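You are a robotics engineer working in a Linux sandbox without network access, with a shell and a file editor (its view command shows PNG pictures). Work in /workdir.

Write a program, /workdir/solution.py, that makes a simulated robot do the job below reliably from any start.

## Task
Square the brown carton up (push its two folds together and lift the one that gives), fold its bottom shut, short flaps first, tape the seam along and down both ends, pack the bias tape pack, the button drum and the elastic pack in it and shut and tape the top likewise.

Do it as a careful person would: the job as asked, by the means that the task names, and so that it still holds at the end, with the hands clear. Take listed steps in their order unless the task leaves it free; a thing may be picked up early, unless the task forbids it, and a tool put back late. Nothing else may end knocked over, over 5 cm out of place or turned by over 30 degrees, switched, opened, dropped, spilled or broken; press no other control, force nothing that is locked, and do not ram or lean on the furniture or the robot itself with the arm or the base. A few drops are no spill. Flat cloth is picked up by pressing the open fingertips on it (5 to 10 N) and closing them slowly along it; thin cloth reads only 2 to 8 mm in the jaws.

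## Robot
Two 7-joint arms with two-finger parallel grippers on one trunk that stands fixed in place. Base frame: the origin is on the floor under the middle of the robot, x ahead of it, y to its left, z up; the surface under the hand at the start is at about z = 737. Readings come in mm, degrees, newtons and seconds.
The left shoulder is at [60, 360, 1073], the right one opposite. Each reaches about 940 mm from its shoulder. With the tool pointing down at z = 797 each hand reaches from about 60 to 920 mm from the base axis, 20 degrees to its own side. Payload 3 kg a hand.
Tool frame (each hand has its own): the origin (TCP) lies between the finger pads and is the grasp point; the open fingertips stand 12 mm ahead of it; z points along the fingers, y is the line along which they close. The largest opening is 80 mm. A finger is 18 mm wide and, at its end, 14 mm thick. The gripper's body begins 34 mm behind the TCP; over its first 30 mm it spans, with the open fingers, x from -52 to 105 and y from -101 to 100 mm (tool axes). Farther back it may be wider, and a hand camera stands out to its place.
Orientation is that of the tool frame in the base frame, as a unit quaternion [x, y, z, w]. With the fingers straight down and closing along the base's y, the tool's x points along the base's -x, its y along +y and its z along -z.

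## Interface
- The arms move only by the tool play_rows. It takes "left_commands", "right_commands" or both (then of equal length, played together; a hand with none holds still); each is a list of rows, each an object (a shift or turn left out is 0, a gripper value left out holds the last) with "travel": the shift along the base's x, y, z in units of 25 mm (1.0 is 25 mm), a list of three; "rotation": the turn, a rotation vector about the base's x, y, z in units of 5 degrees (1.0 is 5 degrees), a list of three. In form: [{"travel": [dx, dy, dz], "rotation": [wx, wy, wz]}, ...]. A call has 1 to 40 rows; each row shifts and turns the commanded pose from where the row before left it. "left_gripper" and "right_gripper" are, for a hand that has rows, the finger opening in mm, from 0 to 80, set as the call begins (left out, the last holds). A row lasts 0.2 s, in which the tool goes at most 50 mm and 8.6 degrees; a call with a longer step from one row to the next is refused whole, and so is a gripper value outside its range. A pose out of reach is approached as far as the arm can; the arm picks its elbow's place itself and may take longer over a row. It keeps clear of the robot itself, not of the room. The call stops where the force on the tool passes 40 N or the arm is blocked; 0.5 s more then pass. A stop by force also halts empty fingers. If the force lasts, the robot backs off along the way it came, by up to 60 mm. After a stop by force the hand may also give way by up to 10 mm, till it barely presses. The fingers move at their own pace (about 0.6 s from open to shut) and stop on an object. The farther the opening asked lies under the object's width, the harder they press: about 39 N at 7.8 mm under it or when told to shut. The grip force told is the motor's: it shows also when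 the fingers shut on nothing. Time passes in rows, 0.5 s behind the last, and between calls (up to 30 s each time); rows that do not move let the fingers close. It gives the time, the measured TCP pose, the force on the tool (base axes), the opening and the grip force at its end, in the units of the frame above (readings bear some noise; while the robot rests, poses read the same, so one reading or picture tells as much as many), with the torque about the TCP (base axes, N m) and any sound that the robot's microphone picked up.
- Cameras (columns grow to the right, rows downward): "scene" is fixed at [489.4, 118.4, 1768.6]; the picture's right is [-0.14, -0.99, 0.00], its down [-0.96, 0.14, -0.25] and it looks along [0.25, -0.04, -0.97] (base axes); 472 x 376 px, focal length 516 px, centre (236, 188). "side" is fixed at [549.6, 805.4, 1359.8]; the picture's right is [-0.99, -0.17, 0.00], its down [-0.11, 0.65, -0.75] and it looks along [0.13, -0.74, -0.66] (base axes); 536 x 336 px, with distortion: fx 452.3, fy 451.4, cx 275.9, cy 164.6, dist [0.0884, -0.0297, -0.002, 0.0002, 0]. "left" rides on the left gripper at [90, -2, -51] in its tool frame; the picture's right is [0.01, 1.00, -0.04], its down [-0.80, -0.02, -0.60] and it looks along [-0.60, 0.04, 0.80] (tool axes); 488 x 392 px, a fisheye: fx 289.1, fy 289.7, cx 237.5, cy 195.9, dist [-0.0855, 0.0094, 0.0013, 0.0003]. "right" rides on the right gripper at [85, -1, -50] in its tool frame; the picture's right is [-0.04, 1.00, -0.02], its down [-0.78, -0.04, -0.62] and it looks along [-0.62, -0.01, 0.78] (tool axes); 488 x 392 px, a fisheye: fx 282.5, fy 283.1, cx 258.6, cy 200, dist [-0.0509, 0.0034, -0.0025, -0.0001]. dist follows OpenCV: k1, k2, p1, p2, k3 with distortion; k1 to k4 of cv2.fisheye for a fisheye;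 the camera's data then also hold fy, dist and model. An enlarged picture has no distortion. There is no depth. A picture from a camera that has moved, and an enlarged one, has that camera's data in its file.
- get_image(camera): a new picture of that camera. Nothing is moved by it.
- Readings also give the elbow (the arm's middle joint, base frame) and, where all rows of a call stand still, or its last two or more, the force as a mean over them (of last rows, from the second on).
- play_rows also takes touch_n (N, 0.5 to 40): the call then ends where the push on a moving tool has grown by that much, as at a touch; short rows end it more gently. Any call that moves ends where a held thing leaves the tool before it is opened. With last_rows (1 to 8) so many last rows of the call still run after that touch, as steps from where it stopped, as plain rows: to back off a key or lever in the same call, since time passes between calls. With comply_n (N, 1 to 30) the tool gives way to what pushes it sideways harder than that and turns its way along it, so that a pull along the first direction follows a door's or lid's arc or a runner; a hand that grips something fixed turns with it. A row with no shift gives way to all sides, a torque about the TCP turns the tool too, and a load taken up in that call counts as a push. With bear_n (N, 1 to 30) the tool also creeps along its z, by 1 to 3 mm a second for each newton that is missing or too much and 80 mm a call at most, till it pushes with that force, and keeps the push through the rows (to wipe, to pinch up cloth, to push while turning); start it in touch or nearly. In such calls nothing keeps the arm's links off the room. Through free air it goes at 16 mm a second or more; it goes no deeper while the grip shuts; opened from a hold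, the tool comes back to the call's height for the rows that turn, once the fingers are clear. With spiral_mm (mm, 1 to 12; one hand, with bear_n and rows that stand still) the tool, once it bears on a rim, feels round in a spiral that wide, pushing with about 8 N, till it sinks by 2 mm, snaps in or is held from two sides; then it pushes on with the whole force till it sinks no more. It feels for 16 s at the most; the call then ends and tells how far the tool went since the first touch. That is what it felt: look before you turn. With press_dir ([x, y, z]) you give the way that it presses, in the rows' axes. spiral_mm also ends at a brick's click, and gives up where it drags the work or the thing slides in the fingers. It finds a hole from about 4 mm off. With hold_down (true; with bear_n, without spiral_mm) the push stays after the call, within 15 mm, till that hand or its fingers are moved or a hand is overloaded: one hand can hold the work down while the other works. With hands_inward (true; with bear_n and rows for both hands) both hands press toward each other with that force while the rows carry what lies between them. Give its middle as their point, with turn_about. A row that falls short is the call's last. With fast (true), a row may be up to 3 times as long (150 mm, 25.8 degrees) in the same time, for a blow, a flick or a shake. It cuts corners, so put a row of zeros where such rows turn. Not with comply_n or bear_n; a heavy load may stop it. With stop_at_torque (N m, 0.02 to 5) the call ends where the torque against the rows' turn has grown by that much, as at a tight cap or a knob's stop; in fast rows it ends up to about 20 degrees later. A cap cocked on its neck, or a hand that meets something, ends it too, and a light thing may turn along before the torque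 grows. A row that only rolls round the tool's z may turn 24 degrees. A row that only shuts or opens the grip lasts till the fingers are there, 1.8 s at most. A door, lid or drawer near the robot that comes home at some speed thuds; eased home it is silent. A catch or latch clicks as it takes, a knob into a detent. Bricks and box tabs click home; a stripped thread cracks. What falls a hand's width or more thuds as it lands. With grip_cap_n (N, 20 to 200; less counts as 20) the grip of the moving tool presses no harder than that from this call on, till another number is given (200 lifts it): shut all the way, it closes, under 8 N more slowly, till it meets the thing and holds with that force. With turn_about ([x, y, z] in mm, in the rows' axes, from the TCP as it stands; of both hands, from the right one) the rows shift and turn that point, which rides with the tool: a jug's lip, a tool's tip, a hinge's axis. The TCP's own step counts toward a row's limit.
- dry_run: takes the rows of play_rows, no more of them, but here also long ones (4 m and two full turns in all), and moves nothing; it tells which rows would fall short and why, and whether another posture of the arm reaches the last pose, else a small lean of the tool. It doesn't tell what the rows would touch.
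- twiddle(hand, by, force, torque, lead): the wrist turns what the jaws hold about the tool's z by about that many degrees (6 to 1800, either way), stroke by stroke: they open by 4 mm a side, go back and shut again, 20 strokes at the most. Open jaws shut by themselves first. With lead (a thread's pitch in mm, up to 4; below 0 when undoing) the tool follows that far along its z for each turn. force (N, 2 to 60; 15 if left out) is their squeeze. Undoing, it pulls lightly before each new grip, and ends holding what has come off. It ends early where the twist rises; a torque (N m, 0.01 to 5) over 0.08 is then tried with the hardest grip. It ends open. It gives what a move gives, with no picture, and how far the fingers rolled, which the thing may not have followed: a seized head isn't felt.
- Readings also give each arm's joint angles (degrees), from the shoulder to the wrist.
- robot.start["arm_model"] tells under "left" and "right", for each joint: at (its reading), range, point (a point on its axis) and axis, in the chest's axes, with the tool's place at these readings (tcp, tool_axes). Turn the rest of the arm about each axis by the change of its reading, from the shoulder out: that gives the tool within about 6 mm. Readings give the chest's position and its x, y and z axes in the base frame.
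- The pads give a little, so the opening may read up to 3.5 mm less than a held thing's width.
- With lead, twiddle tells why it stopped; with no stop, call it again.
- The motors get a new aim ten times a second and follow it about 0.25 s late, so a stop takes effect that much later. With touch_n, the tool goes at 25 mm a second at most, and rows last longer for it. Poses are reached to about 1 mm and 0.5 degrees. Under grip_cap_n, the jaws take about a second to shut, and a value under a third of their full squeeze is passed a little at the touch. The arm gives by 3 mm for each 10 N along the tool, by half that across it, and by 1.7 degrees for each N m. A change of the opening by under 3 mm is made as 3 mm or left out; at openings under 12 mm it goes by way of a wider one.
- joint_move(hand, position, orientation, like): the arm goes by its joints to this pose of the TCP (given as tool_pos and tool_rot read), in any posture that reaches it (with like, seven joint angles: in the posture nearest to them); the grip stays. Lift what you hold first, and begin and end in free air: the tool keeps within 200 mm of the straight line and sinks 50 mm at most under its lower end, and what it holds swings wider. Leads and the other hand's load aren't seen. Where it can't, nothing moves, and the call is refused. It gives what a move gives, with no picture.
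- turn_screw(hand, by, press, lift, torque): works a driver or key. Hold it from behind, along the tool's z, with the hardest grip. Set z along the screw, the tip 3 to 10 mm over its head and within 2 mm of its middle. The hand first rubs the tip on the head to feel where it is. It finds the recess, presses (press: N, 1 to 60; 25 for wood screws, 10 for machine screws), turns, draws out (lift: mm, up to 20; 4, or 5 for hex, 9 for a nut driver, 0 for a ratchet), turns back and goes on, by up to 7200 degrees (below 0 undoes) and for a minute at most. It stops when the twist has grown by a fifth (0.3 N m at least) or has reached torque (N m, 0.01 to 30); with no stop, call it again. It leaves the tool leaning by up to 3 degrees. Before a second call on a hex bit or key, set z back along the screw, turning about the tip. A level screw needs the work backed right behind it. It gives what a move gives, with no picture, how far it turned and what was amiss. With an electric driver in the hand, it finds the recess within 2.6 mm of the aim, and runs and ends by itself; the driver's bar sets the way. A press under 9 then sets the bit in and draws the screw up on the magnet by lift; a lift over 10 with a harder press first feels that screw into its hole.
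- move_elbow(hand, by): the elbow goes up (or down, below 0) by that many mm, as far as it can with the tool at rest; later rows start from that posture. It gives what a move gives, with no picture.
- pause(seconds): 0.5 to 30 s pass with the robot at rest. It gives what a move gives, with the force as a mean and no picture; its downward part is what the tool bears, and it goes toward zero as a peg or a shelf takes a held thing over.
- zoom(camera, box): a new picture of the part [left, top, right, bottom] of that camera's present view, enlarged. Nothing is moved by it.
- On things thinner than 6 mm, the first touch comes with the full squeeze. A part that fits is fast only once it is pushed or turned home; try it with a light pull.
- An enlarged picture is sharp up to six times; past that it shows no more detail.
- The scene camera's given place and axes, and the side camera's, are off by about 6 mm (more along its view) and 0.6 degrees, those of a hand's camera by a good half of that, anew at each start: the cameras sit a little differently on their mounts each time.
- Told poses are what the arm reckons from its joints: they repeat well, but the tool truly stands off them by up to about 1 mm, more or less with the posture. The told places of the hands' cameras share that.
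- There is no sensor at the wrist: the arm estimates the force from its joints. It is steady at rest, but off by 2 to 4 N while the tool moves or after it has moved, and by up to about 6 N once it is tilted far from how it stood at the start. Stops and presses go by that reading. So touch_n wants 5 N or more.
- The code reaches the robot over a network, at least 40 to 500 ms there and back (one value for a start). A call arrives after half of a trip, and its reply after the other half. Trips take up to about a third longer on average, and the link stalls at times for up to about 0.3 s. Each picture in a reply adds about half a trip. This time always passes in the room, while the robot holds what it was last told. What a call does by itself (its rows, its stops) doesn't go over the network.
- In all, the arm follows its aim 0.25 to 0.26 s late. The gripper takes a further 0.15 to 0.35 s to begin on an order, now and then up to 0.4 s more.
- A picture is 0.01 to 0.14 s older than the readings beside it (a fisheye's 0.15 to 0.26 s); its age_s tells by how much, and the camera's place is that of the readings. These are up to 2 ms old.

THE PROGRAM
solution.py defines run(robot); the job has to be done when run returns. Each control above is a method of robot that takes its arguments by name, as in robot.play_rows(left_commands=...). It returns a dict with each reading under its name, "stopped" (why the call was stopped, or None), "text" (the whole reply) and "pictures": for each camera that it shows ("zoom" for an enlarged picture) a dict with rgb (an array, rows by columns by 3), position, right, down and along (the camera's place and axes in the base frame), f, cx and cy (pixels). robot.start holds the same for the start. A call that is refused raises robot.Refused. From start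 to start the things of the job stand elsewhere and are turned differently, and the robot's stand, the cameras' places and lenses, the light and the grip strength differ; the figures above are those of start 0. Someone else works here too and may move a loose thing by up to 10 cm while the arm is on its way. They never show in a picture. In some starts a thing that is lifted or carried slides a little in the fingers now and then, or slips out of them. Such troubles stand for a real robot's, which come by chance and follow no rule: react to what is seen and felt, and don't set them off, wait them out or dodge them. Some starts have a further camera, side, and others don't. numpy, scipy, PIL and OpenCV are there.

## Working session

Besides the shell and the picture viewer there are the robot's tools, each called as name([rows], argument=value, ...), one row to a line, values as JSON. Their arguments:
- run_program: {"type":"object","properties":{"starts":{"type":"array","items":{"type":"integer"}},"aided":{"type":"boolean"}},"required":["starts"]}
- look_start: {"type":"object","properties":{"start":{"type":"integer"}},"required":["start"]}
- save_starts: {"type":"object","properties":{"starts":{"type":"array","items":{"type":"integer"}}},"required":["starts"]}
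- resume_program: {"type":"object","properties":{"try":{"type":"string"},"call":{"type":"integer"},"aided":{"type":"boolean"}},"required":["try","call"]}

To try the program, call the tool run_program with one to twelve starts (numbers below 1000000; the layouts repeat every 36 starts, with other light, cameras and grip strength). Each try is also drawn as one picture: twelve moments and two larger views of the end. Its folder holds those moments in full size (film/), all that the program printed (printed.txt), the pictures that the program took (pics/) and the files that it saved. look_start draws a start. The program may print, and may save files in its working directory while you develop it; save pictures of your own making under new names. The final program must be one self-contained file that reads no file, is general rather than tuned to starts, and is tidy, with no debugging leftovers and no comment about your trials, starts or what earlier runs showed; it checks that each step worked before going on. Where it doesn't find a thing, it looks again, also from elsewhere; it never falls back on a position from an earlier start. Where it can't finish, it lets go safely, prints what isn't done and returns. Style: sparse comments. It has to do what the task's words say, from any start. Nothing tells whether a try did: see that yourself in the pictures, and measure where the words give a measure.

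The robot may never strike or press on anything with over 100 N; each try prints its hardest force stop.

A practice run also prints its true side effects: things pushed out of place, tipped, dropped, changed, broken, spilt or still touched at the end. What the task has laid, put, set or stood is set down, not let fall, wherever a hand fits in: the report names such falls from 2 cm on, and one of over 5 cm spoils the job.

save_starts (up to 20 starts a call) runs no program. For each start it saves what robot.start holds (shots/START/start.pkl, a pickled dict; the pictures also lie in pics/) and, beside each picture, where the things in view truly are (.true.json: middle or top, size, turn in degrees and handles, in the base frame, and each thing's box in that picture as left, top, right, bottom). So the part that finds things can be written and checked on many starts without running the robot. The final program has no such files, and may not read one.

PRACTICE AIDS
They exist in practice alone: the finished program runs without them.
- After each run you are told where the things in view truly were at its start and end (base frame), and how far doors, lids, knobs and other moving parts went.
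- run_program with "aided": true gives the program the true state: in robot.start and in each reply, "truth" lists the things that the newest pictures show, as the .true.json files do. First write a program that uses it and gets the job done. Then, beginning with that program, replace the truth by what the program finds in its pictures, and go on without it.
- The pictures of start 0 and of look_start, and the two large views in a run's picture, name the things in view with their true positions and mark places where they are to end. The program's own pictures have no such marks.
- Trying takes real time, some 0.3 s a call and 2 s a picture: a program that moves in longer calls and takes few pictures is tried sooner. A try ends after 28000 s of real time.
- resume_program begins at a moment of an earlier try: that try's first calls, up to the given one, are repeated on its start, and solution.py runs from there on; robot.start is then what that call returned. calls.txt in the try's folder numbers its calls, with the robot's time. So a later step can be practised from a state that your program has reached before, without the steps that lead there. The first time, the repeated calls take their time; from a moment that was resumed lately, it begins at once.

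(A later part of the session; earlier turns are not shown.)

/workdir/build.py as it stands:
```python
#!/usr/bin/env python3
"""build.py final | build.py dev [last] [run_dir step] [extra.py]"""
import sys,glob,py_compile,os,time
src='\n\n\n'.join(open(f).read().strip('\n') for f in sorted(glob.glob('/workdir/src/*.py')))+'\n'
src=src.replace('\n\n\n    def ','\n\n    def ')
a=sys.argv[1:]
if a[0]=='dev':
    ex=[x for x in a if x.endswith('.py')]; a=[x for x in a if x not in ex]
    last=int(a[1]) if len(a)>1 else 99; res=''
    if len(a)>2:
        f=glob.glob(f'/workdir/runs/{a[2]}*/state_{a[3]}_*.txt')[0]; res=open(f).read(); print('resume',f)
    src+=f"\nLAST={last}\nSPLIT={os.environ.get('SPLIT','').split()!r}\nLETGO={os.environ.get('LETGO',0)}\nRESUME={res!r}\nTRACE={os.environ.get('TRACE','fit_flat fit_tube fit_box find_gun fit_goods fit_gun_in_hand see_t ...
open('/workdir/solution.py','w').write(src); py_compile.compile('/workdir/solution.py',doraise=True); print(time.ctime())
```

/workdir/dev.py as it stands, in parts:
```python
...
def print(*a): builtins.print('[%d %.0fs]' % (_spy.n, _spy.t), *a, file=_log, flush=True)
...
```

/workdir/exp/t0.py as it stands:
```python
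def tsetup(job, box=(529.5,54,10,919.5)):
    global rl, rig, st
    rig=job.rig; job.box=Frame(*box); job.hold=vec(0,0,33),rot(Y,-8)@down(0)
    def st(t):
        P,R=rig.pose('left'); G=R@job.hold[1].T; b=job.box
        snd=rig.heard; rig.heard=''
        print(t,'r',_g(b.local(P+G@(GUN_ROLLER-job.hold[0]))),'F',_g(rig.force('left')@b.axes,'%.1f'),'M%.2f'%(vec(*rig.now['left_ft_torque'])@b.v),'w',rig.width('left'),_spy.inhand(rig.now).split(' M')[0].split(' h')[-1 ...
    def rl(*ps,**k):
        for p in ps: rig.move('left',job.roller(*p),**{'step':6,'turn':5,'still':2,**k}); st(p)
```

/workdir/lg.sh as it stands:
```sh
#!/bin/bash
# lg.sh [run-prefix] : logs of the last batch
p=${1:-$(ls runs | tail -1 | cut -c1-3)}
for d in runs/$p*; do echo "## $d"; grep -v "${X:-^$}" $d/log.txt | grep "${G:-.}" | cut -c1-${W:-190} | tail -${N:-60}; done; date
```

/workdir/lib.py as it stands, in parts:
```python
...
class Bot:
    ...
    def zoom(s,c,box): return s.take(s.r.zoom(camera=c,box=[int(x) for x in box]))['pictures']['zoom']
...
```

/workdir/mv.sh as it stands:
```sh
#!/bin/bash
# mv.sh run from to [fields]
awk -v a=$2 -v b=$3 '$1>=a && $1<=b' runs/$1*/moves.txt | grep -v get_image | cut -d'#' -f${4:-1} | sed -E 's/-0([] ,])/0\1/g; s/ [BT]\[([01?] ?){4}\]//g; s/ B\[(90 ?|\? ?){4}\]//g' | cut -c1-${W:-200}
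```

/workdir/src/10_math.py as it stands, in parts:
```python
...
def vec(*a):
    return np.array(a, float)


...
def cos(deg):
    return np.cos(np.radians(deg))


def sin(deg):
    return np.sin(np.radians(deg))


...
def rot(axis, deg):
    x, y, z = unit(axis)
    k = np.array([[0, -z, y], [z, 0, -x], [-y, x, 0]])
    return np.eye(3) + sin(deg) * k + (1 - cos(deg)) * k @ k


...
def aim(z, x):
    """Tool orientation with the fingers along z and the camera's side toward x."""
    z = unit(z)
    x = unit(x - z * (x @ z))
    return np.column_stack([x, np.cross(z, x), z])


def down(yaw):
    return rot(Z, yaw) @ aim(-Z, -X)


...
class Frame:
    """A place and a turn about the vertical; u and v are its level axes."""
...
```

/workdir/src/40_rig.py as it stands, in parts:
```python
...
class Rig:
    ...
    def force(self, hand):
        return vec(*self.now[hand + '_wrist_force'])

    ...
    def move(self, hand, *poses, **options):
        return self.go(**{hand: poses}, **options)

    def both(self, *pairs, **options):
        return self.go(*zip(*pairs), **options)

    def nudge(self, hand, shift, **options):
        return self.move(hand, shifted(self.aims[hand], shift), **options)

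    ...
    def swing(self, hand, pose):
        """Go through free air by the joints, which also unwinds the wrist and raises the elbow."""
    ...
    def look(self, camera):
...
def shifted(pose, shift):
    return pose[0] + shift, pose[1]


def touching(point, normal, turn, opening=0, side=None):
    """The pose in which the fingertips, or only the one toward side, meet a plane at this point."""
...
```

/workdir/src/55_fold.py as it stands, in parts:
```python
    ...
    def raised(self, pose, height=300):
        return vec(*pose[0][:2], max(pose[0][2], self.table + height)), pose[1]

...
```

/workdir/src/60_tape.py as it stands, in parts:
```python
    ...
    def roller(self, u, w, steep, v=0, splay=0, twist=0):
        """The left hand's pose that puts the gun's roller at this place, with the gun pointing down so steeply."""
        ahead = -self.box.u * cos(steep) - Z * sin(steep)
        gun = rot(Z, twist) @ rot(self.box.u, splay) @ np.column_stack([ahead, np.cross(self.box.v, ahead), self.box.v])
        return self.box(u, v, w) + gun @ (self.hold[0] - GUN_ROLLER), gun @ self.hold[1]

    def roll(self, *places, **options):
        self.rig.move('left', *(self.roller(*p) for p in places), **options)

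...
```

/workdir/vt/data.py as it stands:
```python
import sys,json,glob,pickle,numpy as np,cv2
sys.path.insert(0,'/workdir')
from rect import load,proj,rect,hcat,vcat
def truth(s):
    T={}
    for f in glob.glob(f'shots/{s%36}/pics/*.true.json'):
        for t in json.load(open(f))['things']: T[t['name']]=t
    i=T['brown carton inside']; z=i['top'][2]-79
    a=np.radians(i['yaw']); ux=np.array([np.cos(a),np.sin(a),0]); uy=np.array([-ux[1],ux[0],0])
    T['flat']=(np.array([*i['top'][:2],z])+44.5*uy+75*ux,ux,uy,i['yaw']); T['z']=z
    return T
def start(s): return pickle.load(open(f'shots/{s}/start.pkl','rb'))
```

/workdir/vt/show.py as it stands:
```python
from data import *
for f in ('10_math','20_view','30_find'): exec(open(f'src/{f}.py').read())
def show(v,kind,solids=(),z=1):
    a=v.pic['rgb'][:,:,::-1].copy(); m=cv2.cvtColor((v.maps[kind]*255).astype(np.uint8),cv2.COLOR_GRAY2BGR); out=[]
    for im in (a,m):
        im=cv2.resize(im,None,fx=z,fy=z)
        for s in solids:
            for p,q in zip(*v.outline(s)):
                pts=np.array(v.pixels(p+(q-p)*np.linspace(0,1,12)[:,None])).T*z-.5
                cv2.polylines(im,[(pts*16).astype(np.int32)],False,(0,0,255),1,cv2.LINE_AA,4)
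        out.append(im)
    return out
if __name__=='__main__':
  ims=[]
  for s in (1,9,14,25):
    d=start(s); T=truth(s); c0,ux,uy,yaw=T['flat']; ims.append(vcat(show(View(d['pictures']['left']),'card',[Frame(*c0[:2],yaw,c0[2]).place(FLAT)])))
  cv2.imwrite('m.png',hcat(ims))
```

```bash
cd /workdir && cat > exp/t7.py <<'E'
def extra(job):
    tsetup(job,(530.8,54.5,10,920)); job.hold=vec(12,0,33),rot(Y,-16)@down(0); box=job.box
    mv=lambda *ps,**k: job.roll(*ps,**k)
    R=lambda w: touching(job.box(30, -56, w), Z, aim(box.v * sin(35) - Z * cos(35), -box.v))
    rig.aims['right']=R(-3)
    rig.both((job.roller(132,-22,36),R(20)),step=15)
    job.box=box=Frame(*box(-100,0,0)[:2],box.yaw,box.origin[2])
    rig.both((job.roller(124,-22,26),R(20)),step=10); print(box.state)
    rig.both((job.roller(128,-4,26),R(-3)),step=6,still=2); st('pushed'); print(rig.now['left_joint angles'])
    rl((122,-4,26),(120,-4,26),(118,-4,26),(118,-16,26),(118,-28,26),(118,-40,26),(118,-52,26),(118,-64,26),step=3,still=3)
    mv((145, -58, 45), (185, -58, 65), (230, -58, 85), step=12, turn=6); st('cut')
    rig.nudge('right', Z * 30, step=15)
    rig.move('right', job.raised(shifted(rig.aims['right'], -box.v * 150)))
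    mv((230, -58, 90,200), step=20, turn=6)
    rig.swing('right',(box(190,-60,90),down(box.yaw+150))); rig.look('right')
E
./build.py dev 6 052_start37 6 exp/t0.py exp/t7.py
```

```text
resume /workdir/runs/052_start37/state_6_100.txt
Mon Jan  4 12:27:01 2027
```

resume_program(try="058_start37", call=135, aided=true)

```text
start 37: the program ran to its end; ended at 305 s after 18 calls; force stops 0; side effects: tape gun is still touched; picture: runs/062_start37/film.png
truly, at the start (base frame, mm): brown carton middle [611.0, 144.0, 749.0], turned -97.0 degrees; bias tape pack middle [610.0, -323.0, 774.0], turned -122.0 degrees; brown carton inside top [567.0, 149.0, 825.0], turned -97.0 degrees; button drum middle [553.0, -251.0, 775.0], turned 112.0 degrees; elastic pack middle [667.0, -256.0, 773.0], turned 54.0 degrees; red tape gun middle [578.0, 400.0, 776.0], turned 20.0 degrees; brown carton left wall middle [615.0, 178.0, 755.0], turned to 2.0 degrees (shut 90.0, open 0.0); brown carton left bottom flap middle [531.0, 188.0, 755.0], turned to 0.0 degrees (shut 90.0, open 0.0); brown carton left top flap middle [700.0, 169.0, 755.0], turned to 0.0 degrees (shut 90.0, open 0.0); brown carton front bottom flap middle [523.0, 154.0, 749.0], turned to 0.0 degrees (shut 90.0, open 0.0); brown carton front top flap middle [700.0, 133.0, 749.0], turned to 0.0 degrees (shut 90.0, open 0.0); order board middle [614.0, -286.0, 753.0], turned -92.0 degrees; brown carton back wall middle [594.0, -5.0, 758.0], turned to 178.0 degrees (shut 90.0, open 0.0); brown carton back bottom flap middle [506.0, 5.0, 758.0], turned to 0.0 degrees (shut 90.0, open 0.0); carton leaflet middle [874.0, 40.0, 880.0], turned -100.0 degrees; small yellow t-shirt middle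 [473.0, -529.0, 797.0], its own corners (two of the hem, then the upper outer ends) [[484.0, -608.0, 767.0], [470.0, -536.0, 767.0], [568.0, -473.0, 767.0], [401.0, -590.0, 767.0]], the middle of its top edge [490.0, -444.0, 771.0], 20% lying open
truly, at the end (base frame, mm): brown carton middle [444.0, -39.0, 873.0], turned 13.0 degrees; bias tape pack middle [610.0, -323.0, 774.0], turned -122.0 degrees; brown carton inside top [427.0, 36.0, 918.0], turned 13.0 degrees; button drum middle [553.0, -251.0, 775.0], turned 112.0 degrees; elastic pack middle [667.0, -256.0, 773.0], turned 54.0 degrees; red tape gun middle [575.0, 266.0, 1001.0], turned 168.0 degrees; brown carton right bottom flap middle [502.0, 54.0, 920.0], turned to 90.0 degrees (shut 90.0, open 0.0); brown carton right wall middle [539.0, 61.0, 873.0], turned to 87.4 degrees (shut 90.0, open 0.0); brown carton front bottom flap middle [435.0, -2.0, 924.0], turned to 90.3 degrees (shut 90.0, open 0.0); brown carton back bottom flap middle [425.0, 75.0, 924.0], turned to 90.2 degrees (shut 90.0, open 0.0); brown carton right top flap middle [539.0, 61.0, 789.0], turned to -0.0 degrees (shut 90.0, open 0.0); brown carton back wall middle [417.0, 113.0, 873.0], turned to 92.6 degrees (shut 90.0, open 0.0); brown carton left bottom flap middle [359.0, 19.0, 920.0], turned to 90.0 degrees (shut 90.0, open 0.0); brown carton front top flap middle [444.0, -39.0, 785.0], turned to -0.4 degrees (shut 90.0, open 0.0); carton leaflet middle [874.0, 40.0, 880.0], turned -100.0 degrees; brown carton back top flap middle [417.0, 112.0, 785.0], turned to 1.3 degrees (shut 90.0, open 0.0)
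truly, parts that move: brown carton left wall turns from 90 (shut) to 0 (open) degrees: 2 at the start, 2 to 87.4 on the way, 87.4 at the end; brown carton left bottom flap turns from 90 (shut) to 0 (open) degrees: 0 at the start, 0 to 90 on the way, 90 at the end; brown carton left top flap turns from 90 (shut) to 0 (open) degrees: 0 at the start, 0 to 0 on the way, 0 at the end; brown carton front bottom flap turns from 90 (shut) to 0 (open) degrees: 0 at the start, 0 to 90.3 on the way, 90.3 at the end; brown carton front top flap turns from 90 (shut) to 0 (open) degrees: 0 at the start, -0.8 to 0 on the way, -0.4 at the end; brown carton back wall turns from 90 (shut) to 0 (open) degrees: 178 at the start, 92.6 to 178 on the way, 92.6 at the end; brown carton back bottom flap turns from 90 (shut) to 0 (open) degrees: 0 at the start, 0 to 90.3 on the way, 90.2 at the end; brown carton right bottom flap turns from 90 (shut) to 0 (open) degrees: 90 at the start, 90 to 90 on the way, 90 at the end
```

```bash
cd /workdir && ./lg.sh; cp runs/062*/pics/*right.png m.png
```

```text
## runs/062_start37
[100 272s] DIVERGED left [476.9 109.5 976.7] [ 790.9  105.1 1039. ]
[100 272s] DIVERGED right [577.1  63.7 932. ] [568.2   6.1 940.5]
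[102 276s] [432.3  37.1  10.  920. ]
[103 278s] pushed r 128,-0,-4 F -0.3,-0.2,-6.4 M0.04 w 22.1 62,0,-14 piv16 pry10    430,37,873 y13
[103 278s] [9.3, 33.7, -3.2, 97.4, 87.7, 85.0, 114.1]
[104 279s] (122, -4, 26) r 124,1,-6 F 3.7,0.9,-5.8 M-0.36 w 22.1 62,0,-14 piv16 pry10    430,37,873 y13
[105 281s] (120, -4, 26) r 122,-0,-6 F 4.8,0.1,-5.7 M-0.36 w 22.4 61,1,-14 piv16 pry10    430,37,873 y13
[106 282s] (118, -4, 26) r 121,0,-6 F 4.6,0.0,-5.6 M-0.46 w 22.4 62,2,-13 piv16 pry8    430,37,873 y13
[107 284s] (118, -16, 26) r 120,1,-18 F 3.4,-1.1,-4.7 M-0.64 w 22.6 61,2,-13 piv16 pry8    430,37,873 y13
[108 286s] (118, -28, 26) r 120,1,-30 F 1.8,-1.2,-3.7 M-0.54 w 22.6 61,3,-13 piv16 pry8    430,37,873 y13
[109 289s] (118, -40, 26) r 120,0,-42 F 2.2,-0.6,-4.1 M-0.42 w 22.6 62,2,-14 piv16 pry8    430,37,873 y13
[110 291s] (118, -52, 26) r 120,0,-54 F 2.3,-0.6,-4.5 M-0.16 w 22.6 61,2,-13 piv15 pry8    430,37,873 y13
[111 293s] (118, -64, 26) r 120,0,-66 F 0.6,-0.1,-3.4 M-0.37 w 22.6 61,3,-13 piv16 pry8    430,37,873 y13
[112 296s] cut r 228,1,-59 F -1.1,-0.4,-4.2 M0.03 w 22.1 61,-0,-14 piv16 pry11  SNAP  430,38,873 y13
[118 304s] END real 58 s
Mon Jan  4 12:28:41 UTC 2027
```

View /workdir/m.png

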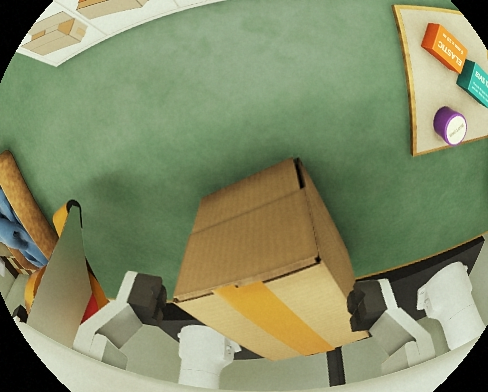

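```bash
cd /workdir && cat > exp/t7.py <<'E'
def extra(job):
    tsetup(job,(432.3,37.1,10,920)); job.hold=vec(12,0,33),rot(Y,-16)@down(0); box=job.box
    mv=lambda *ps,**k: job.roll(*ps,**k)
    R=lambda w: touching(job.box(30, -56, w), Z, aim(box.v * sin(35) - Z * cos(35), -box.v))
    rig.aims['right']=R(-3); rig.move('right',R(-8),step=3)
    rl((130,-14,23),step=5,still=5)
    rl(*[(u,-14+(124-u)*.8,23) for u in (120,116,112,108,104,100)],step=2,still=4)
    mv((135,-10,26),(135,25,30),(100,28,80),step=15); rl((100,14,85),(112,13,85),(118,10,70),step=4)
    rl((120,8,45),(122,0,30),(118,-10,26),(118,-30,26),step=3)
E
./build.py dev 6 052_start37 6 exp/t0.py exp/t7.py;  sed -n '136,139p' runs/062_start37/calls.txt
```

```text
resume /workdir/runs/052_start37/state_6_100.txt
Mon Jan  4 12:28:59 2027
136 273.0 s play_rows
137 275.8 s play_rows
138 277.6 s play_rows
139 279.3 s play_rows
```

resume_program(try="062_start37", call=138, aided=true)

```text
start 37: the program ran to its end; ended at 321 s after 16 calls; force stops 0; side effects: post carton front bottom is still touched; tape gun is still touched; picture: runs/063_start37/film.png
truly, at the start (base frame, mm): brown carton middle [611.0, 144.0, 749.0], turned -97.0 degrees; bias tape pack middle [610.0, -323.0, 774.0], turned -122.0 degrees; brown carton inside top [567.0, 149.0, 825.0], turned -97.0 degrees; button drum middle [553.0, -251.0, 775.0], turned 112.0 degrees; elastic pack middle [667.0, -256.0, 773.0], turned 54.0 degrees; red tape gun middle [578.0, 400.0, 776.0], turned 20.0 degrees; brown carton left wall middle [615.0, 178.0, 755.0], turned to 2.0 degrees (shut 90.0, open 0.0); brown carton left bottom flap middle [531.0, 188.0, 755.0], turned to 0.0 degrees (shut 90.0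, open 0.0); brown carton left top flap middle [700.0, 169.0, 755.0], turned to 0.0 degrees (shut 90.0, open 0.0); brown carton front bottom flap middle [523.0, 154.0, 749.0], turned to 0.0 degrees (shut 90.0, open 0.0); brown carton front top flap middle [700.0, 133.0, 749.0], turned to 0.0 degrees (shut 90.0, open 0.0); order board middle [614.0, -286.0, 753.0], turned -92.0 degrees; brown carton back wall middle [594.0, -5.0, 758.0], turned to 178.0 degrees (shut 90.0, open 0.0); brown carton back bottom flap middle [506.0, 5.0, 758.0], turned to 0.0 degrees (shut 90.0, open 0.0); carton leaflet middle [874.0, 40.0, 880.0], turned -100.0 degrees; small yellow t-shirt middle [473.0, -529.0, 797.0], its own corners (two of the hem, then the upper outer ends) [[484.0, -608.0, 767.0], [470.0, -536.0, 767.0], [568.0, -473.0, 767.0], [401.0, -590.0, 767.0]], the middle of its top edge [490.0, -444.0, 771.0], 20% lying open
truly, at the end (base frame, mm): brown carton middle [444.0, -39.0, 873.0], turned 13.0 degrees; bias tape pack middle [610.0, -323.0, 774.0], turned -122.0 degrees; brown carton inside top [427.0, 36.0, 918.0], turned 13.0 degrees; button drum middle [553.0, -251.0, 775.0], turned 112.0 degrees; elastic pack middle [667.0, -256.0, 773.0], turned 54.0 degrees; brown carton front bottom flap middle [436.0, -1.0, 924.0], turned to 90.3 degrees (shut 90.0, open 0.0); red tape gun middle [652.0, 77.0, 994.0], turned -171.0 degrees; brown carton right bottom flap middle [502.0, 55.0, 920.0], turned to 90.0 degrees (shut 90.0, open 0.0); brown carton back bottom flap middle [425.0, 75.0, 924.0], turned to 90.2 degrees (shut 90.0, open 0.0); brown carton left bottom flap middle [359.0, 19.0, 920.0], turned to 90.0 degrees (shut 90.0, open 0.0); brown carton right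 wall middle [540.0, 61.0, 873.0], turned to 87.5 degrees (shut 90.0, open 0.0); brown carton back wall middle [417.0, 113.0, 873.0], turned to 92.5 degrees (shut 90.0, open 0.0); brown carton front top flap middle [444.0, -39.0, 785.0], turned to -0.5 degrees (shut 90.0, open 0.0); brown carton left wall middle [321.0, 13.0, 873.0], turned to 87.5 degrees (shut 90.0, open 0.0); brown carton right top flap middle [540.0, 61.0, 789.0], turned to -0.0 degrees (shut 90.0, open 0.0); brown carton back top flap middle [417.0, 112.0, 785.0], turned to 1.4 degrees (shut 90.0, open 0.0)
truly, parts that move: brown carton left wall turns from 90 (shut) to 0 (open) degrees: 2 at the start, 2 to 87.5 on the way, 87.5 at the end; brown carton left bottom flap turns from 90 (shut) to 0 (open) degrees: 0 at the start, 0 to 90 on the way, 90 at the end; brown carton left top flap turns from 90 (shut) to 0 (open) degrees: 0 at the start, 0 to 0 on the way, 0 at the end; brown carton front bottom flap turns from 90 (shut) to 0 (open) degrees: 0 at the start, 0 to 90.3 on the way, 90.3 at the end; brown carton front top flap turns from 90 (shut) to 0 (open) degrees: 0 at the start, -0.8 to 0 on the way, -0.5 at the end; brown carton back wall turns from 90 (shut) to 0 (open) degrees: 178 at the start, 92.5 to 178 on the way, 92.5 at the end; brown carton back bottom flap turns from 90 (shut) to 0 (open) degrees: 0 at the start, 0 to 90.3 on the way, 90.2 at the end; brown carton right bottom flap turns from 90 (shut) to 0 (open) degrees: 90 at the start, 90 to 90 on the way, 90 at the end
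```

```bash
cd /workdir && ./lg.sh
```

```text
## runs/063_start37
[100 278s] DIVERGED left [476.9 109.5 976.7] [ 694.7   87.7 1019.9]
[100 278s] DIVERGED right [577.1  63.7 932. ] [470.1 -11.2 940.5]
[102 281s] (130, -14, 23) r 130,1,-15 F -0.6,-1.5,-5.4 M-0.12 w 22.1 62,0,-13 piv16 pry10    430,37,873 y13
[103 284s] (120, -10.8, 23) r 123,1,-13 F 3.9,-0.1,-6.3 M-0.30 w 22.1 61,1,-13 piv16 pry10    430,37,873 y13
[104 286s] (116, -7.6, 23) r 119,1,-10 F 3.7,0.4,-6.2 M-0.30 w 22.9 62,4,-13 piv16 pry7 rip   430,37,873 y13
[105 288s] (112, -4.399999999999999, 23) r 116,1,-7 F 2.9,-0.3,-5.9 M-0.35 w 23.4 61,5,-13 piv16 pry6    430,37,873 y13
[106 290s] (108, -1.1999999999999993, 23) r 111,1,-3 F 2.3,-0.6,-4.9 M-0.49 w 23.9 61,8,-14 piv16 pry4    430,37,873 y13
[107 291s] (104, 2.0, 23) r 108,1,0 F 2.6,-1.0,-5.7 M-0.48 w 24.4 61,9,-14 piv17 pry2    430,37,873 y13
[108 293s] (100, 5.200000000000003, 23) r 103,1,4 F 2.0,-0.9,-4.5 M-0.35 w 25.2 61,12,-14 piv16 pry-1    430,37,873 y13
[110 300s] (100, 14, 85) r 101,-0,19 F -1.1,1.0,7.7 M0.18 w 22.1 62,0,-13 piv15 pry11 rip   430,37,873 y13
[111 302s] (112, 13, 85) r 115,0,14 F 0.7,-1.0,-1.8 M-0.37 w 22.1 61,0,-12 piv15 pry10    430,37,873 y13
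[112 306s] (118, 10, 70) r 118,1,11 F -1.6,0.7,-4.6 M-0.08 w 22.1 61,0,-12 piv15 pry10    430,37,873 y13
[113 312s] (120, 8, 45) r 120,1,7 F -2.2,0.3,-4.7 M-0.04 w 22.6 61,2,-13 piv15 pry9    430,37,873 y13
[114 316s] (122, 0, 30) r 123,0,-0 F -1.9,-0.6,-5.3 M0.06 w 22.6 61,2,-13 piv16 pry8    430,37,873 y13
[115 319s] (118, -10, 26) r 121,1,-12 F 3.0,-1.1,-3.3 M-0.37 w 22.6 60,2,-13 piv16 pry8    430,37,873 y13
[116 321s] (118, -30, 26) r 121,1,-32 F 1.1,-0.7,-4.4 M-0.15 w 22.6 61,3,-12 piv15 pry8 rip   430,37,873 y13
[116 321s] END real 87 s
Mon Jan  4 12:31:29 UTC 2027
```

```bash
cd /workdir && cat > exp/t7.py <<'E'
def extra(job):
    tsetup(job,(530.3,55,10,920)); job.hold=vec(12,0,33),rot(Y,-16)@down(0); box=job.box
    mv=lambda *ps,**k: job.roll(*ps,**k)
    def ramp_(f,vals,ax):
        o=[]
        for x in vals:
            mv(f(x),step=1,still=7); r='rip' in rig.heard; rig.heard=''
            o.append('%.1f:%.1f/%.2f%s'%(x,rig.force('left')@ax,vec(*rig.now['left_ft_torque'])@box.v,' RIP'*r))
            if r: break
        print(*o); st('end')
    mv((-150,-30,92),(-135,-30,92),step=15)
    ramp_(lambda u:(u,-30,92),[-131,-129,-128,-127,-126.5,-126,-125.5,-125,-124.5,-124,-123.5,-123,-122,-121,-119,-117,-114,-110,-105],box.u)
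    mv((-140,-20,90),(-135,30,90),(-100,30,94),(-100,23,94),step=15)
    ramp_(lambda w:(-100,w,94),[21.5,20.5,20]+list(np.arange(19.5,14,-.25)),Z)
    mv((-100,30,94),(-55,30,94),(-55,23,94),step=15)
    ramp_(lambda w:(-55,w,94),[21.5,20.5,20]+list(np.arange(19.5,14,-.25)),Z)
    mv((-55,40,94),(-100,50,94,60),step=15);rig.robot.zoom(camera='scene',box=[190,150,310,250])
E
./build.py dev 6 052_start37 6 exp/t0.py exp/t7.py
```

```text
resume /workdir/runs/052_start37/state_6_100.txt
Mon Jan  4 12:31:57 2027
```

resume_program(try="053_start37", call=121, aided=true)

```text
start 37: the program ran to its end; ended at 340 s after 44 calls; force stops 0; side effects: post carton back bottom is still touched; post carton front bottom is still touched; tape gun is still touched; picture: runs/064_start37/film.png
truly, at the start (base frame, mm): brown carton middle [611.0, 144.0, 749.0], turned -97.0 degrees; bias tape pack middle [610.0, -323.0, 774.0], turned -122.0 degrees; brown carton inside top [567.0, 149.0, 825.0], turned -97.0 degrees; button drum middle [553.0, -251.0, 775.0], turned 112.0 degrees; elastic pack middle [667.0, -256.0, 773.0], turned 54.0 degrees; red tape gun middle [578.0, 400.0, 776.0], turned 20.0 degrees; brown carton left wall middle [615.0, 178.0, 755.0], turned to 2.0 degrees (shut 90.0, open 0.0); brown carton left bottom flap middle [531.0, 188.0, 755.0], turned to 0.0 degrees (shut 90.0, open 0.0); brown carton left top flap middle [700.0, 169.0, 755.0], turned to 0.0 degrees (shut 90.0, open 0.0); brown carton front bottom flap middle [523.0, 154.0, 749.0], turned to 0.0 degrees (shut 90.0, open 0.0); brown carton front top flap middle [700.0, 133.0, 749.0], turned to 0.0 degrees (shut 90.0, open 0.0); order board middle [614.0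, -286.0, 753.0], turned -92.0 degrees; brown carton back wall middle [594.0, -5.0, 758.0], turned to 178.0 degrees (shut 90.0, open 0.0); brown carton back bottom flap middle [506.0, 5.0, 758.0], turned to 0.0 degrees (shut 90.0, open 0.0); carton leaflet middle [874.0, 40.0, 880.0], turned -100.0 degrees; small yellow t-shirt middle [473.0, -529.0, 797.0], its own corners (two of the hem, then the upper outer ends) [[484.0, -608.0, 767.0], [470.0, -536.0, 767.0], [568.0, -473.0, 767.0], [401.0, -590.0, 767.0]], the middle of its top edge [490.0, -444.0, 771.0], 20% lying open
truly, at the end (base frame, mm): brown carton middle [540.0, -21.0, 873.0], turned 10.0 degrees; bias tape pack middle [610.0, -323.0, 774.0], turned -122.0 degrees; brown carton inside top [527.0, 54.0, 918.0], turned 10.0 degrees; elastic pack middle [667.0, -256.0, 773.0], turned 54.0 degrees; brown carton right bottom flap middle [603.0, 69.0, 920.0], turned to 90.0 degrees (shut 90.0, open 0.0); brown carton back bottom flap middle [527.0, 94.0, 924.0], turned to 90.3 degrees (shut 90.0, open 0.0); red tape gun middle [364.0, 87.0, 1106.0], turned 14.0 degrees; brown carton front bottom flap middle [534.0, 16.0, 924.0], turned to 90.3 degrees (shut 90.0, open 0.0); brown carton right wall middle [641.0, 74.0, 873.0], turned to 87.4 degrees (shut 90.0, open 0.0); brown carton back wall middle [521.0, 131.0, 873.0], turned to 92.6 degrees (shut 90.0, open 0.0); brown carton left bottom flap middle [458.0, 41.0, 920.0], turned to 90.0 degrees (shut 90.0, open 0.0); brown carton right top flap middle [641.0, 74.0, 789.0], turned to -0.0 degrees (shut 90.0, open 0.0); brown carton left wall middle [420.0, 36.0, 873.0], turned to 87.4 degrees (shut 90.0, open 0.0); brown carton back top flap middle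 [521.0, 130.0, 785.0], turned to 2.6 degrees (shut 90.0, open 0.0); brown carton front top flap middle [540.0, -22.0, 785.0], turned to -1.4 degrees (shut 90.0, open 0.0); brown carton left top flap middle [420.0, 36.0, 789.0], turned to 0.0 degrees (shut 90.0, open 0.0)
truly, parts that move: brown carton left wall turns from 90 (shut) to 0 (open) degrees: 2 at the start, 2 to 87.4 on the way, 87.4 at the end; brown carton left bottom flap turns from 90 (shut) to 0 (open) degrees: 0 at the start, 0 to 90 on the way, 90 at the end; brown carton left top flap turns from 90 (shut) to 0 (open) degrees: 0 at the start, 0 to 0 on the way, 0 at the end; brown carton front bottom flap turns from 90 (shut) to 0 (open) degrees: 0 at the start, 0 to 90.3 on the way, 90.3 at the end; brown carton front top flap turns from 90 (shut) to 0 (open) degrees: 0 at the start, -1.8 to 0 on the way, -1.4 at the end; brown carton back wall turns from 90 (shut) to 0 (open) degrees: 178 at the start, 92.6 to 178 on the way, 92.6 at the end; brown carton back bottom flap turns from 90 (shut) to 0 (open) degrees: 0 at the start, 0 to 90.3 on the way, 90.3 at the end; brown carton right bottom flap turns from 90 (shut) to 0 (open) degrees: 90 at the start, 90 to 90 on the way, 90 at the end
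```

```bash
cd /workdir && W=500 ./lg.sh; cp runs/064*/pics/*zoom.png m.png
```

```text
## runs/064_start37
[100 243s] DIVERGED left [476.9 109.5 976.7] [ 353.9   27.2 1138.4]
[119 287s] -131.0:-1.7/0.13 -129.0:-0.8/0.05 -128.0:-1.1/-0.02 -127.0:-0.9/-0.02 -126.5:-1.2/-0.03 -126.0:-1.2/-0.03 -125.5:-2.3/0.22 -125.0:-2.6/0.23 -124.5:-2.6/0.24 -124.0:-4.0/0.40 -123.5:-3.8/0.39 -123.0:-4.1/0.43 -122.0:-4.3/0.44 -121.0:-4.8/0.46 -119.0:-5.0/0.66 -117.0:-5.4/0.72 -114.0:-5.1/0.85 -110.0:-5.6/0.70 RIP
[119 287s] end r -114,-1,-31 F -5.6,-0.5,-4.7 M0.70 w 23.1 61,-5,-13 piv15 pry14    530,55,873 y10
[130 312s] 21.5:-4.0/0.02 20.5:-3.7/0.12 20.0:-3.1/-0.16 19.5:-2.0/-0.04 19.2:-1.9/-0.05 19.0:-0.5/-0.12 18.8:-0.5/-0.12 18.5:-0.5/-0.10 18.2:-0.5/-0.12 18.0:3.5/-0.30 RIP
[130 312s] end r -99,-1,20 F -1.2,0.4,3.5 M-0.30 w 22.1 60,0,-12 piv15 pry10    530,55,873 y10
[142 338s] 21.5:-4.1/0.16 20.5:-3.6/0.00 20.0:-3.9/-0.08 19.5:-3.8/-0.09 19.2:-3.2/-0.08 19.0:-3.2/-0.08 18.8:-3.3/-0.08 18.5:-1.5/-0.08 18.2:-1.4/-0.07 18.0:-1.3/-0.08 17.8:2.8/-0.07 RIP
[142 338s] end r -54,-1,20 F -2.1,-0.2,2.8 M-0.07 w 22.1 60,0,-12 piv15 pry10    530,55,873 y10
[144 340s] END real 216 s
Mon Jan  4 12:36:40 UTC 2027
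```

View /workdir/m.png

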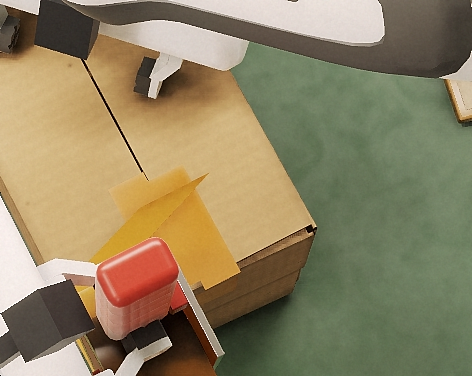

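```bash
cd /workdir && cat vt/bench.py; cat vt/plan.py; cat kin.py | head -60
```

```text
from data import *
import time
exec(open('solution.py').read())
np.set_printoptions(precision=1,suppress=True,linewidth=200)
ims=[]
for s in range(36,48):
    vs=[View(load(f'runs/034_start{s}/pics/{n}.png')) for n in ('003_left','004_right','002_scene')]
    j=object.__new__(Job); j.table=740.; j.bench=None; j.overview=lambda n=0:vs
    t0=time.time(); j.map_bench(); t1=time.time(); r=j.bench.route(j.flat,j.lay_at)
    print(s,j.flat.state,'edge',round(j.bench.edge),round(j.bench.slope,2),j.lay_at.state[:3],j.fold_at.state[:2],j.tape_at.state[:2],round(t1-t0,1),round(time.time()-t1,1))
    im=np.dstack([(j.bench.gaps>0)*200*(j.bench.inset(PLAN)>0)+40]*3).astype(np.uint8)
    def poly(f,a,b,c,d,col):
        p=((f.place(np.array([(a,c,0),(b,c,0),(b,d,0),(a,d,0)],float))-PLAN[0,0])[:,1::-1]/4).astype(np.int32); cv2.polylines(im,[p],True,col)
    for f in [j.flat]+r[2::3]: poly(f,-185,185,-127,127,(0,160,0))
    poly(j.lay_at,-345,345,-25,25,(0,0,255)); poly(j.fold_at,-114,114,-79,79,(255,0,0)); poly(j.tape_at,-114,222,-79,79,(255,0,255))
    im=im[::-1,::-1].copy(); cv2.putText(im,str(s),(5,15),0,.5,(0,0,255)); ims.append(im)
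cv2.imwrite('m.png',vcat([hcat(ims[i:i+4]) for i in (0,4,8)]))
from show import *
import time
np.set_printoptions(precision=1,suppress=True,linewidth=200)
ims=[]
for s in range(36,48):
    T=truth(s); vs=[View(load(f'runs/034_start{s}/pics/{n}.png')) for n in ('002_scene','003_left','004_right')]
    t0=time.time(); f=find_flat(vs,740); g=find_gun(vs[1:2],T['z']); g2=find_gun(vs[:1],T['z'])
    m=np.nan_to_num(from_above(vs,'table',T['z'])); free=(m.max(0)>.5).astype(np.uint8)
    free=cv2.morphologyEx(free,cv2.MORPH_OPEN,np.ones((3,3)))
    ys=[-200,0,200,400]; e=[PLAN[free[:,(y+640)//4].argmax(),0,0] for y in ys]
    print(s,f.origin-T['flat'][0],round(wrap(f.yaw-T['flat'][3]),1),g and g.state,g2 and g2.state,np.array(e),round(time.time()-t0,1))
    im=(np.moveaxis(m,0,-1)*255).astype(np.uint8)[::-1,::-1].copy(); cv2.putText(im,str(s),(5,15),0,.5,(0,0,255)); ims.append(im)
cv2.imwrite('m.png',vcat([hcat(ims[i:i+4]) for i in (0,4,8)]))
import numpy as np,pickle
from scipy.spatial.transform import Rotation as Rot
np.set_printoptions(precision=1,suppress=True,linewidth=200)
X,Y,Z=np.eye(3)
def V(*a): return np.array(a,float)
def unit(v): v=np.asarray(v,float); return v/np.linalg.norm(v)
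import math
def rot(axis,deg):
    x,y,z=axis; n=math.sqrt(x*x+y*y+z*z); x/=n;y/=n;z/=n; c=math.cos(math.radians(deg)); s=math.sin(math.radians(deg)); t=1-c
    return np.array([[t*x*x+c,t*x*y-s*z,t*x*z+s*y],[t*x*y+s*z,t*y*y+c,t*y*z-s*x],[t*x*z-s*y,t*y*z+s*x,t*z*z+c]])
DOWN=np.diag([-1.,1,-1])
def down(yaw): return rot(Z,yaw)@DOWN
def rv(R): return np.degrees(Rot.from_matrix(R).as_rotvec())
def frame(z,y):
    z=unit(z); y=unit(np.asarray(y,float)-z*np.dot(y,z)); return np.column_stack([np.cross(y,z),y,z])
def zx(z,x):
    z=unit(z); x=unit(np.asarray(x,float)-z*np.dot(x,z)); return np.column_stack([x,np.cross(z,x),z])
AM=pickle.load(open('/workdir/shots/0/start.pkl','rb'))['arm_model']
C=V(0,0,1073)
for _m in (AM['left'],AM['right']): _m['A']=np.array([unit(a) for a in _m['axis']]); _m['P']=np.array(_m['point'],float)
def fk(h,q):
    m=AM[h]; R=np.eye(3); t=C.copy(); ax=[];pt=[]
    for i in range(7):
        a=m['A'][i]; p=m['P'][i]; ax.append(R@a); pt.append(R@p+t)
        Q=rot(a,q[i]-m['at'][i]); t=t+R@(p-Q@p); R=R@Q
    return R@V(*m['tcp'])+t,R@np.array(m['tool_axes']).T,np.array(ax),np.array(pt)
def ik(h,P,R,q,it=30):
    q=np.array(q,float); lo,hi=np.array(AM[h]['range']).T
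    for _ in range(it):
        p,r,ax,pt=fk(h,q); e=np.r_[(P-p)/300,np.radians(rv(R@r.T))]
        J=np.vstack([np.cross(ax,p-pt).T/300,ax.T]); Ji=J.T@np.linalg.inv(J@J.T+1e-4*np.eye(6))
        g=np.radians(np.maximum(0,lo+20-q)-np.maximum(0,q-hi+20))*.2
        d=np.degrees(Ji@e+(np.eye(7)-Ji@J)@g); d*=min(1,15/max(abs(d).max(),1e-9)); q=np.clip(q+d,lo,hi)
        if np.linalg.norm(e)<1e-3 and abs(d).max()<.2: break
    p,r,_,_=fk(h,q)
    return q,np.linalg.norm(P-p)+5*np.linalg.norm(rv(R@r.T))
def track(h,poses,q=None,show=True):
    q=np.array(AM[h]['at']) if q is None else q; lo,hi=np.array(AM[h]['range']).T; out=[]
    for P,R in poses:
        p,r,_,_=fk(h,q); w=rv(R@r.T); n=int(max(np.linalg.norm(P-p)/40,np.linalg.norm(w)/10))+1; worst=0
        for k in range(1,n+1):
            q,e=ik(h,p+(P-p)*k/n,Rot.from_rotvec(np.radians(w)*k/n).as_matrix()@r,q,8); worst=max(worst,e)
        m=np.minimum(q-lo,hi-q); out.append((worst,m.min()))
        if show: print(h,P,'q',q.round(),'err %.0f margin %.0f j%d'%(worst,m.min(),m.argmin()+1),'wrist',fk(h,q)[3][4].round(),'elb',fk(h,q)[3][3].round())
    return q,out
def cs(d): return np.cos(np.radians(d))
def sn(d): return np.sin(np.radians(d))
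def spheres(h,q):
    P,R,ax,pt=fk(h,q); S=[]
    def cap(a,b,r,n=4):
        for t in np.linspace(0,1,n): S.append(np.r_[a+(b-a)*t,r])
    cap(pt[0]-ax[1]*75,pt[0]+ax[1]*75,70,3); cap(pt[0],pt[0]-Z*330,70)
    cap(pt[0],pt[0]+(pt[2]-pt[0])*.8,62,5); cap(pt[3]-ax[3]*60,pt[3]+ax[3]*60,65,3)
    d=ax[4]*np.sign(ax[4]@(pt[4]-pt[3])); cap(pt[4]-d*320,pt[4]-d*200,62,3)
    for s in (-1,1): cap(pt[4]-d*180+s*ax[5]*40,pt[4]+s*ax[5]*80,48,4)
    cap(pt[4],P-R[:,2]*207,52,2); cap(P-R[:,2]*225,P-R[:,2]*140,48,3)
    for z in (-57,-90): cap(P+R@V(0,-82,z),P+R@V(0,82,z),24,6)
    S.append(np.r_[P+R@V(90,0,-68),25]); S.append(np.r_[P+R@V(-40,0,-65),22]); cap(P,P-R[:,2]*25,18,2)
    return np.array(S)
def gap(A,B): return (np.linalg.norm(A[:,None,:3]-B[None,:,:3],axis=2)-A[:,None,3]-B[None,:,3]).min()
```

```bash
cd /workdir && grep -c . runs/052_start39/calls.txt; sed -n '140,152p' runs/052_start39/calls.txt | tr '\n' ';'; ./mv.sh 052_start39 114 121 1; head -12 runs/052_start39/log.txt | cut -c1-150; grep -A14 "^def extra" runs/052_start39/solution.py; tail -n +13 runs/052_start39/log.txt | head -8 | cut -c1-150
```

```text
138
114 fetch_gun L 848,514,925 F0,0,-5 w22 R 607,125,937 F-3,-3,15 w80 W87 T[? 0 -3 4] box 562,114,869 y10 t90  
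115 extra L 463,360,1034 F0,2,-4 w22 R 607,126,937 F-2,-1,14 w80 W87 T[? 0 -3 4] box 562,114,869 y10 t90  
116 extra L 468,331,1032 F-3,-1,-4 w22 R 607,125,937 F-4,-2,15 w80 W87 T[? 0 -2 4] box 562,114,869 y10 t90  
117 extra L 488,216,1031 F-3,-2,-2 w22 R 607,125,937 F-3,-2,15 w80 W87 T[? 0 -2 4] box 562,114,869 y10 t90  
118 extra L 411,91,1045 F-5,-4,-4 w22 R 607,125,937 F-3,-2,15 w80 W87 T[? 0 -2 4] box 562,114,869 y10 t90  
119 extra L 417,92,1045 F-5,-3,-4 w22 R 607,125,937 F-3,-1,14 w80 W87 T[? 0 -2 4] box 562,114,869 y10 t90  
120 extra L 417,92,1045 F-5,-3,-4 w22 R 607,125,937 F-2,-1,14 w80 W87 T[? 0 -2 4] box 562,114,869 y10 t90  
121 extra L 428,94,1045 F-3,-2,-3 w22 R 607,125,937 F-2,-1,14 w80 W87 T[? 0 -2 4] box 562,114,869 y10 t90  
[10 6s] done 0 find the carton and the tape gun W? B[? ? ? ?] T[? ? ? ?] flat 683,211,745 y-105 t0 (470.0,60.0,-96.0,748.4) (470.0,110.0,-90.0,748.4) 
[24 34s] done 1 slide the carton into reach W2 B[0 -0 0 0] T[0 -0 0 0] flat 481,55,745 y-94 t0 
[42 75s] >> open_tube stopped in row 4 (right hand): the held thing left the tool
[57 97s] done 2 square the carton up W72 B[0 -0 0 0] T[0 -0 0 0] flat 482,64,745 y-94 t0 
[70 128s]    fit_box (464.1,113.3,-90.0,915.7) 1.73 ~ W88 B[0 -0 0 0] T[0 -0 0 -0] box 468,112,869 y-90 t90
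[70 128s] done 3 stand it upside down W88 B[0 -0 0 0] T[0 -0 0 -0] box 468,112,869 y-90 t90 
[92 183s] done 4 fold the short bottom flaps W87 B[84 89 0 44] T[0 -0 1 1] box 464,112,869 y-90 t90 
[100 207s] done 5 fold the long bottom flaps W87 B[90 90 90 90] T[0 -0 -4 5] box 562,114,869 y10 t90 
[104 213s]    fit_box (560.4,114.1,10.2,915.7) 0.34 ~ W87 B[90 90 90 90] T[0 -0 -3 4] box 562,114,869 y10 t90
[114 234s] grip 42.3
[114 234s] lifted r 526,313,4 F 0.0,0.2,-5.0 M0.03 w 22.0 60,-1,-16 piv18 pry11    562,114,869 y10
[119 251s] (-135, -45, 82) r -136,-0,-44 F -5.2,-2.3,-4.4 M-0.63 w 22.0 61,-1,-16 piv18 pry11    562,114,869 y10
def extra(job):
    self=job; rig=job.rig
    rig.move('left', self.raised(shifted(rig.aims['left'], self.box.v * 120), 280))
    rig.swing('left', (self.box.at(self.table)(0, 215, 240), down(self.box.yaw - 90)))
    self.box = fit_box([rig.look('left')], self.box, self.table)[0] or self.box
    box = self.box
    rig.move('left', (box.at(self.table)(90, 300, 350), down(box.yaw)))
    self.fetch_gun(); print('grip',rig.now['left_gripper_force'])
    tsetup(job,box.state); job.hold=vec(12,0,33),rot(Y,-18)@down(0); st('lifted')
    rig.move('left',job.roller(-20,115,90,430,90),step=25,turn=6)
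    job.hold=vec(12,0,33),rot(Y,-16)@down(0)
    rig.move('left',job.roller(-20,-55,90,225),step=25,turn=6); rig.move('left',job.roller(-20,-55,90,108),step=10)
    rig.move('left',*[job.roller(*p) for p in ((-20,-55,90,125),(-60,45,90,125),(-160,45,85),(-150,-14,82),(-142,-45,82))],step=20)
    rl((-135,-45,82))
    for u in (-125,-123,-121.5,-120,-118,-115,-111,-105):
[121 254s] (-125, -45, 82) r -126,-1,-45 F -3.5,-1.8,-3.1 M-0.58 w 22.0 61,-1,-16 piv17 pry11    562,114,869 y10
[125 260s] (-123, -45, 82) r -125,-1,-44 F -5.8,-2.3,-3.5 M-0.51 w 22.0 61,-1,-16 piv18 pry11 rip   562,114,869 y10
[129 265s] (-121.5, -45, 82) r -125,-0,-45 F -7.2,-1.1,-4.1 M-0.37 w 22.0 61,-0,-16 piv17 pry11    562,114,869 y10
[133 271s] (-120, -45, 82) r -125,-1,-46 F -8.0,-3.1,-2.6 M-0.20 w 22.0 62,-0,-16 piv17 pry11    562,114,869 y10
[137 277s] (-118, -45, 82) r -124,-1,-45 F -8.0,-1.9,-3.1 M0.06 w 22.0 61,-1,-16 piv18 pry11    562,114,869 y10
[138 279s] up r -124,-1,-14 F -6.7,-1.4,-3.9 M-0.01 w 22.0 61,0,-16 piv17 pry10 rip   563,114,869 y10
[138 279s] END real 452 s
```

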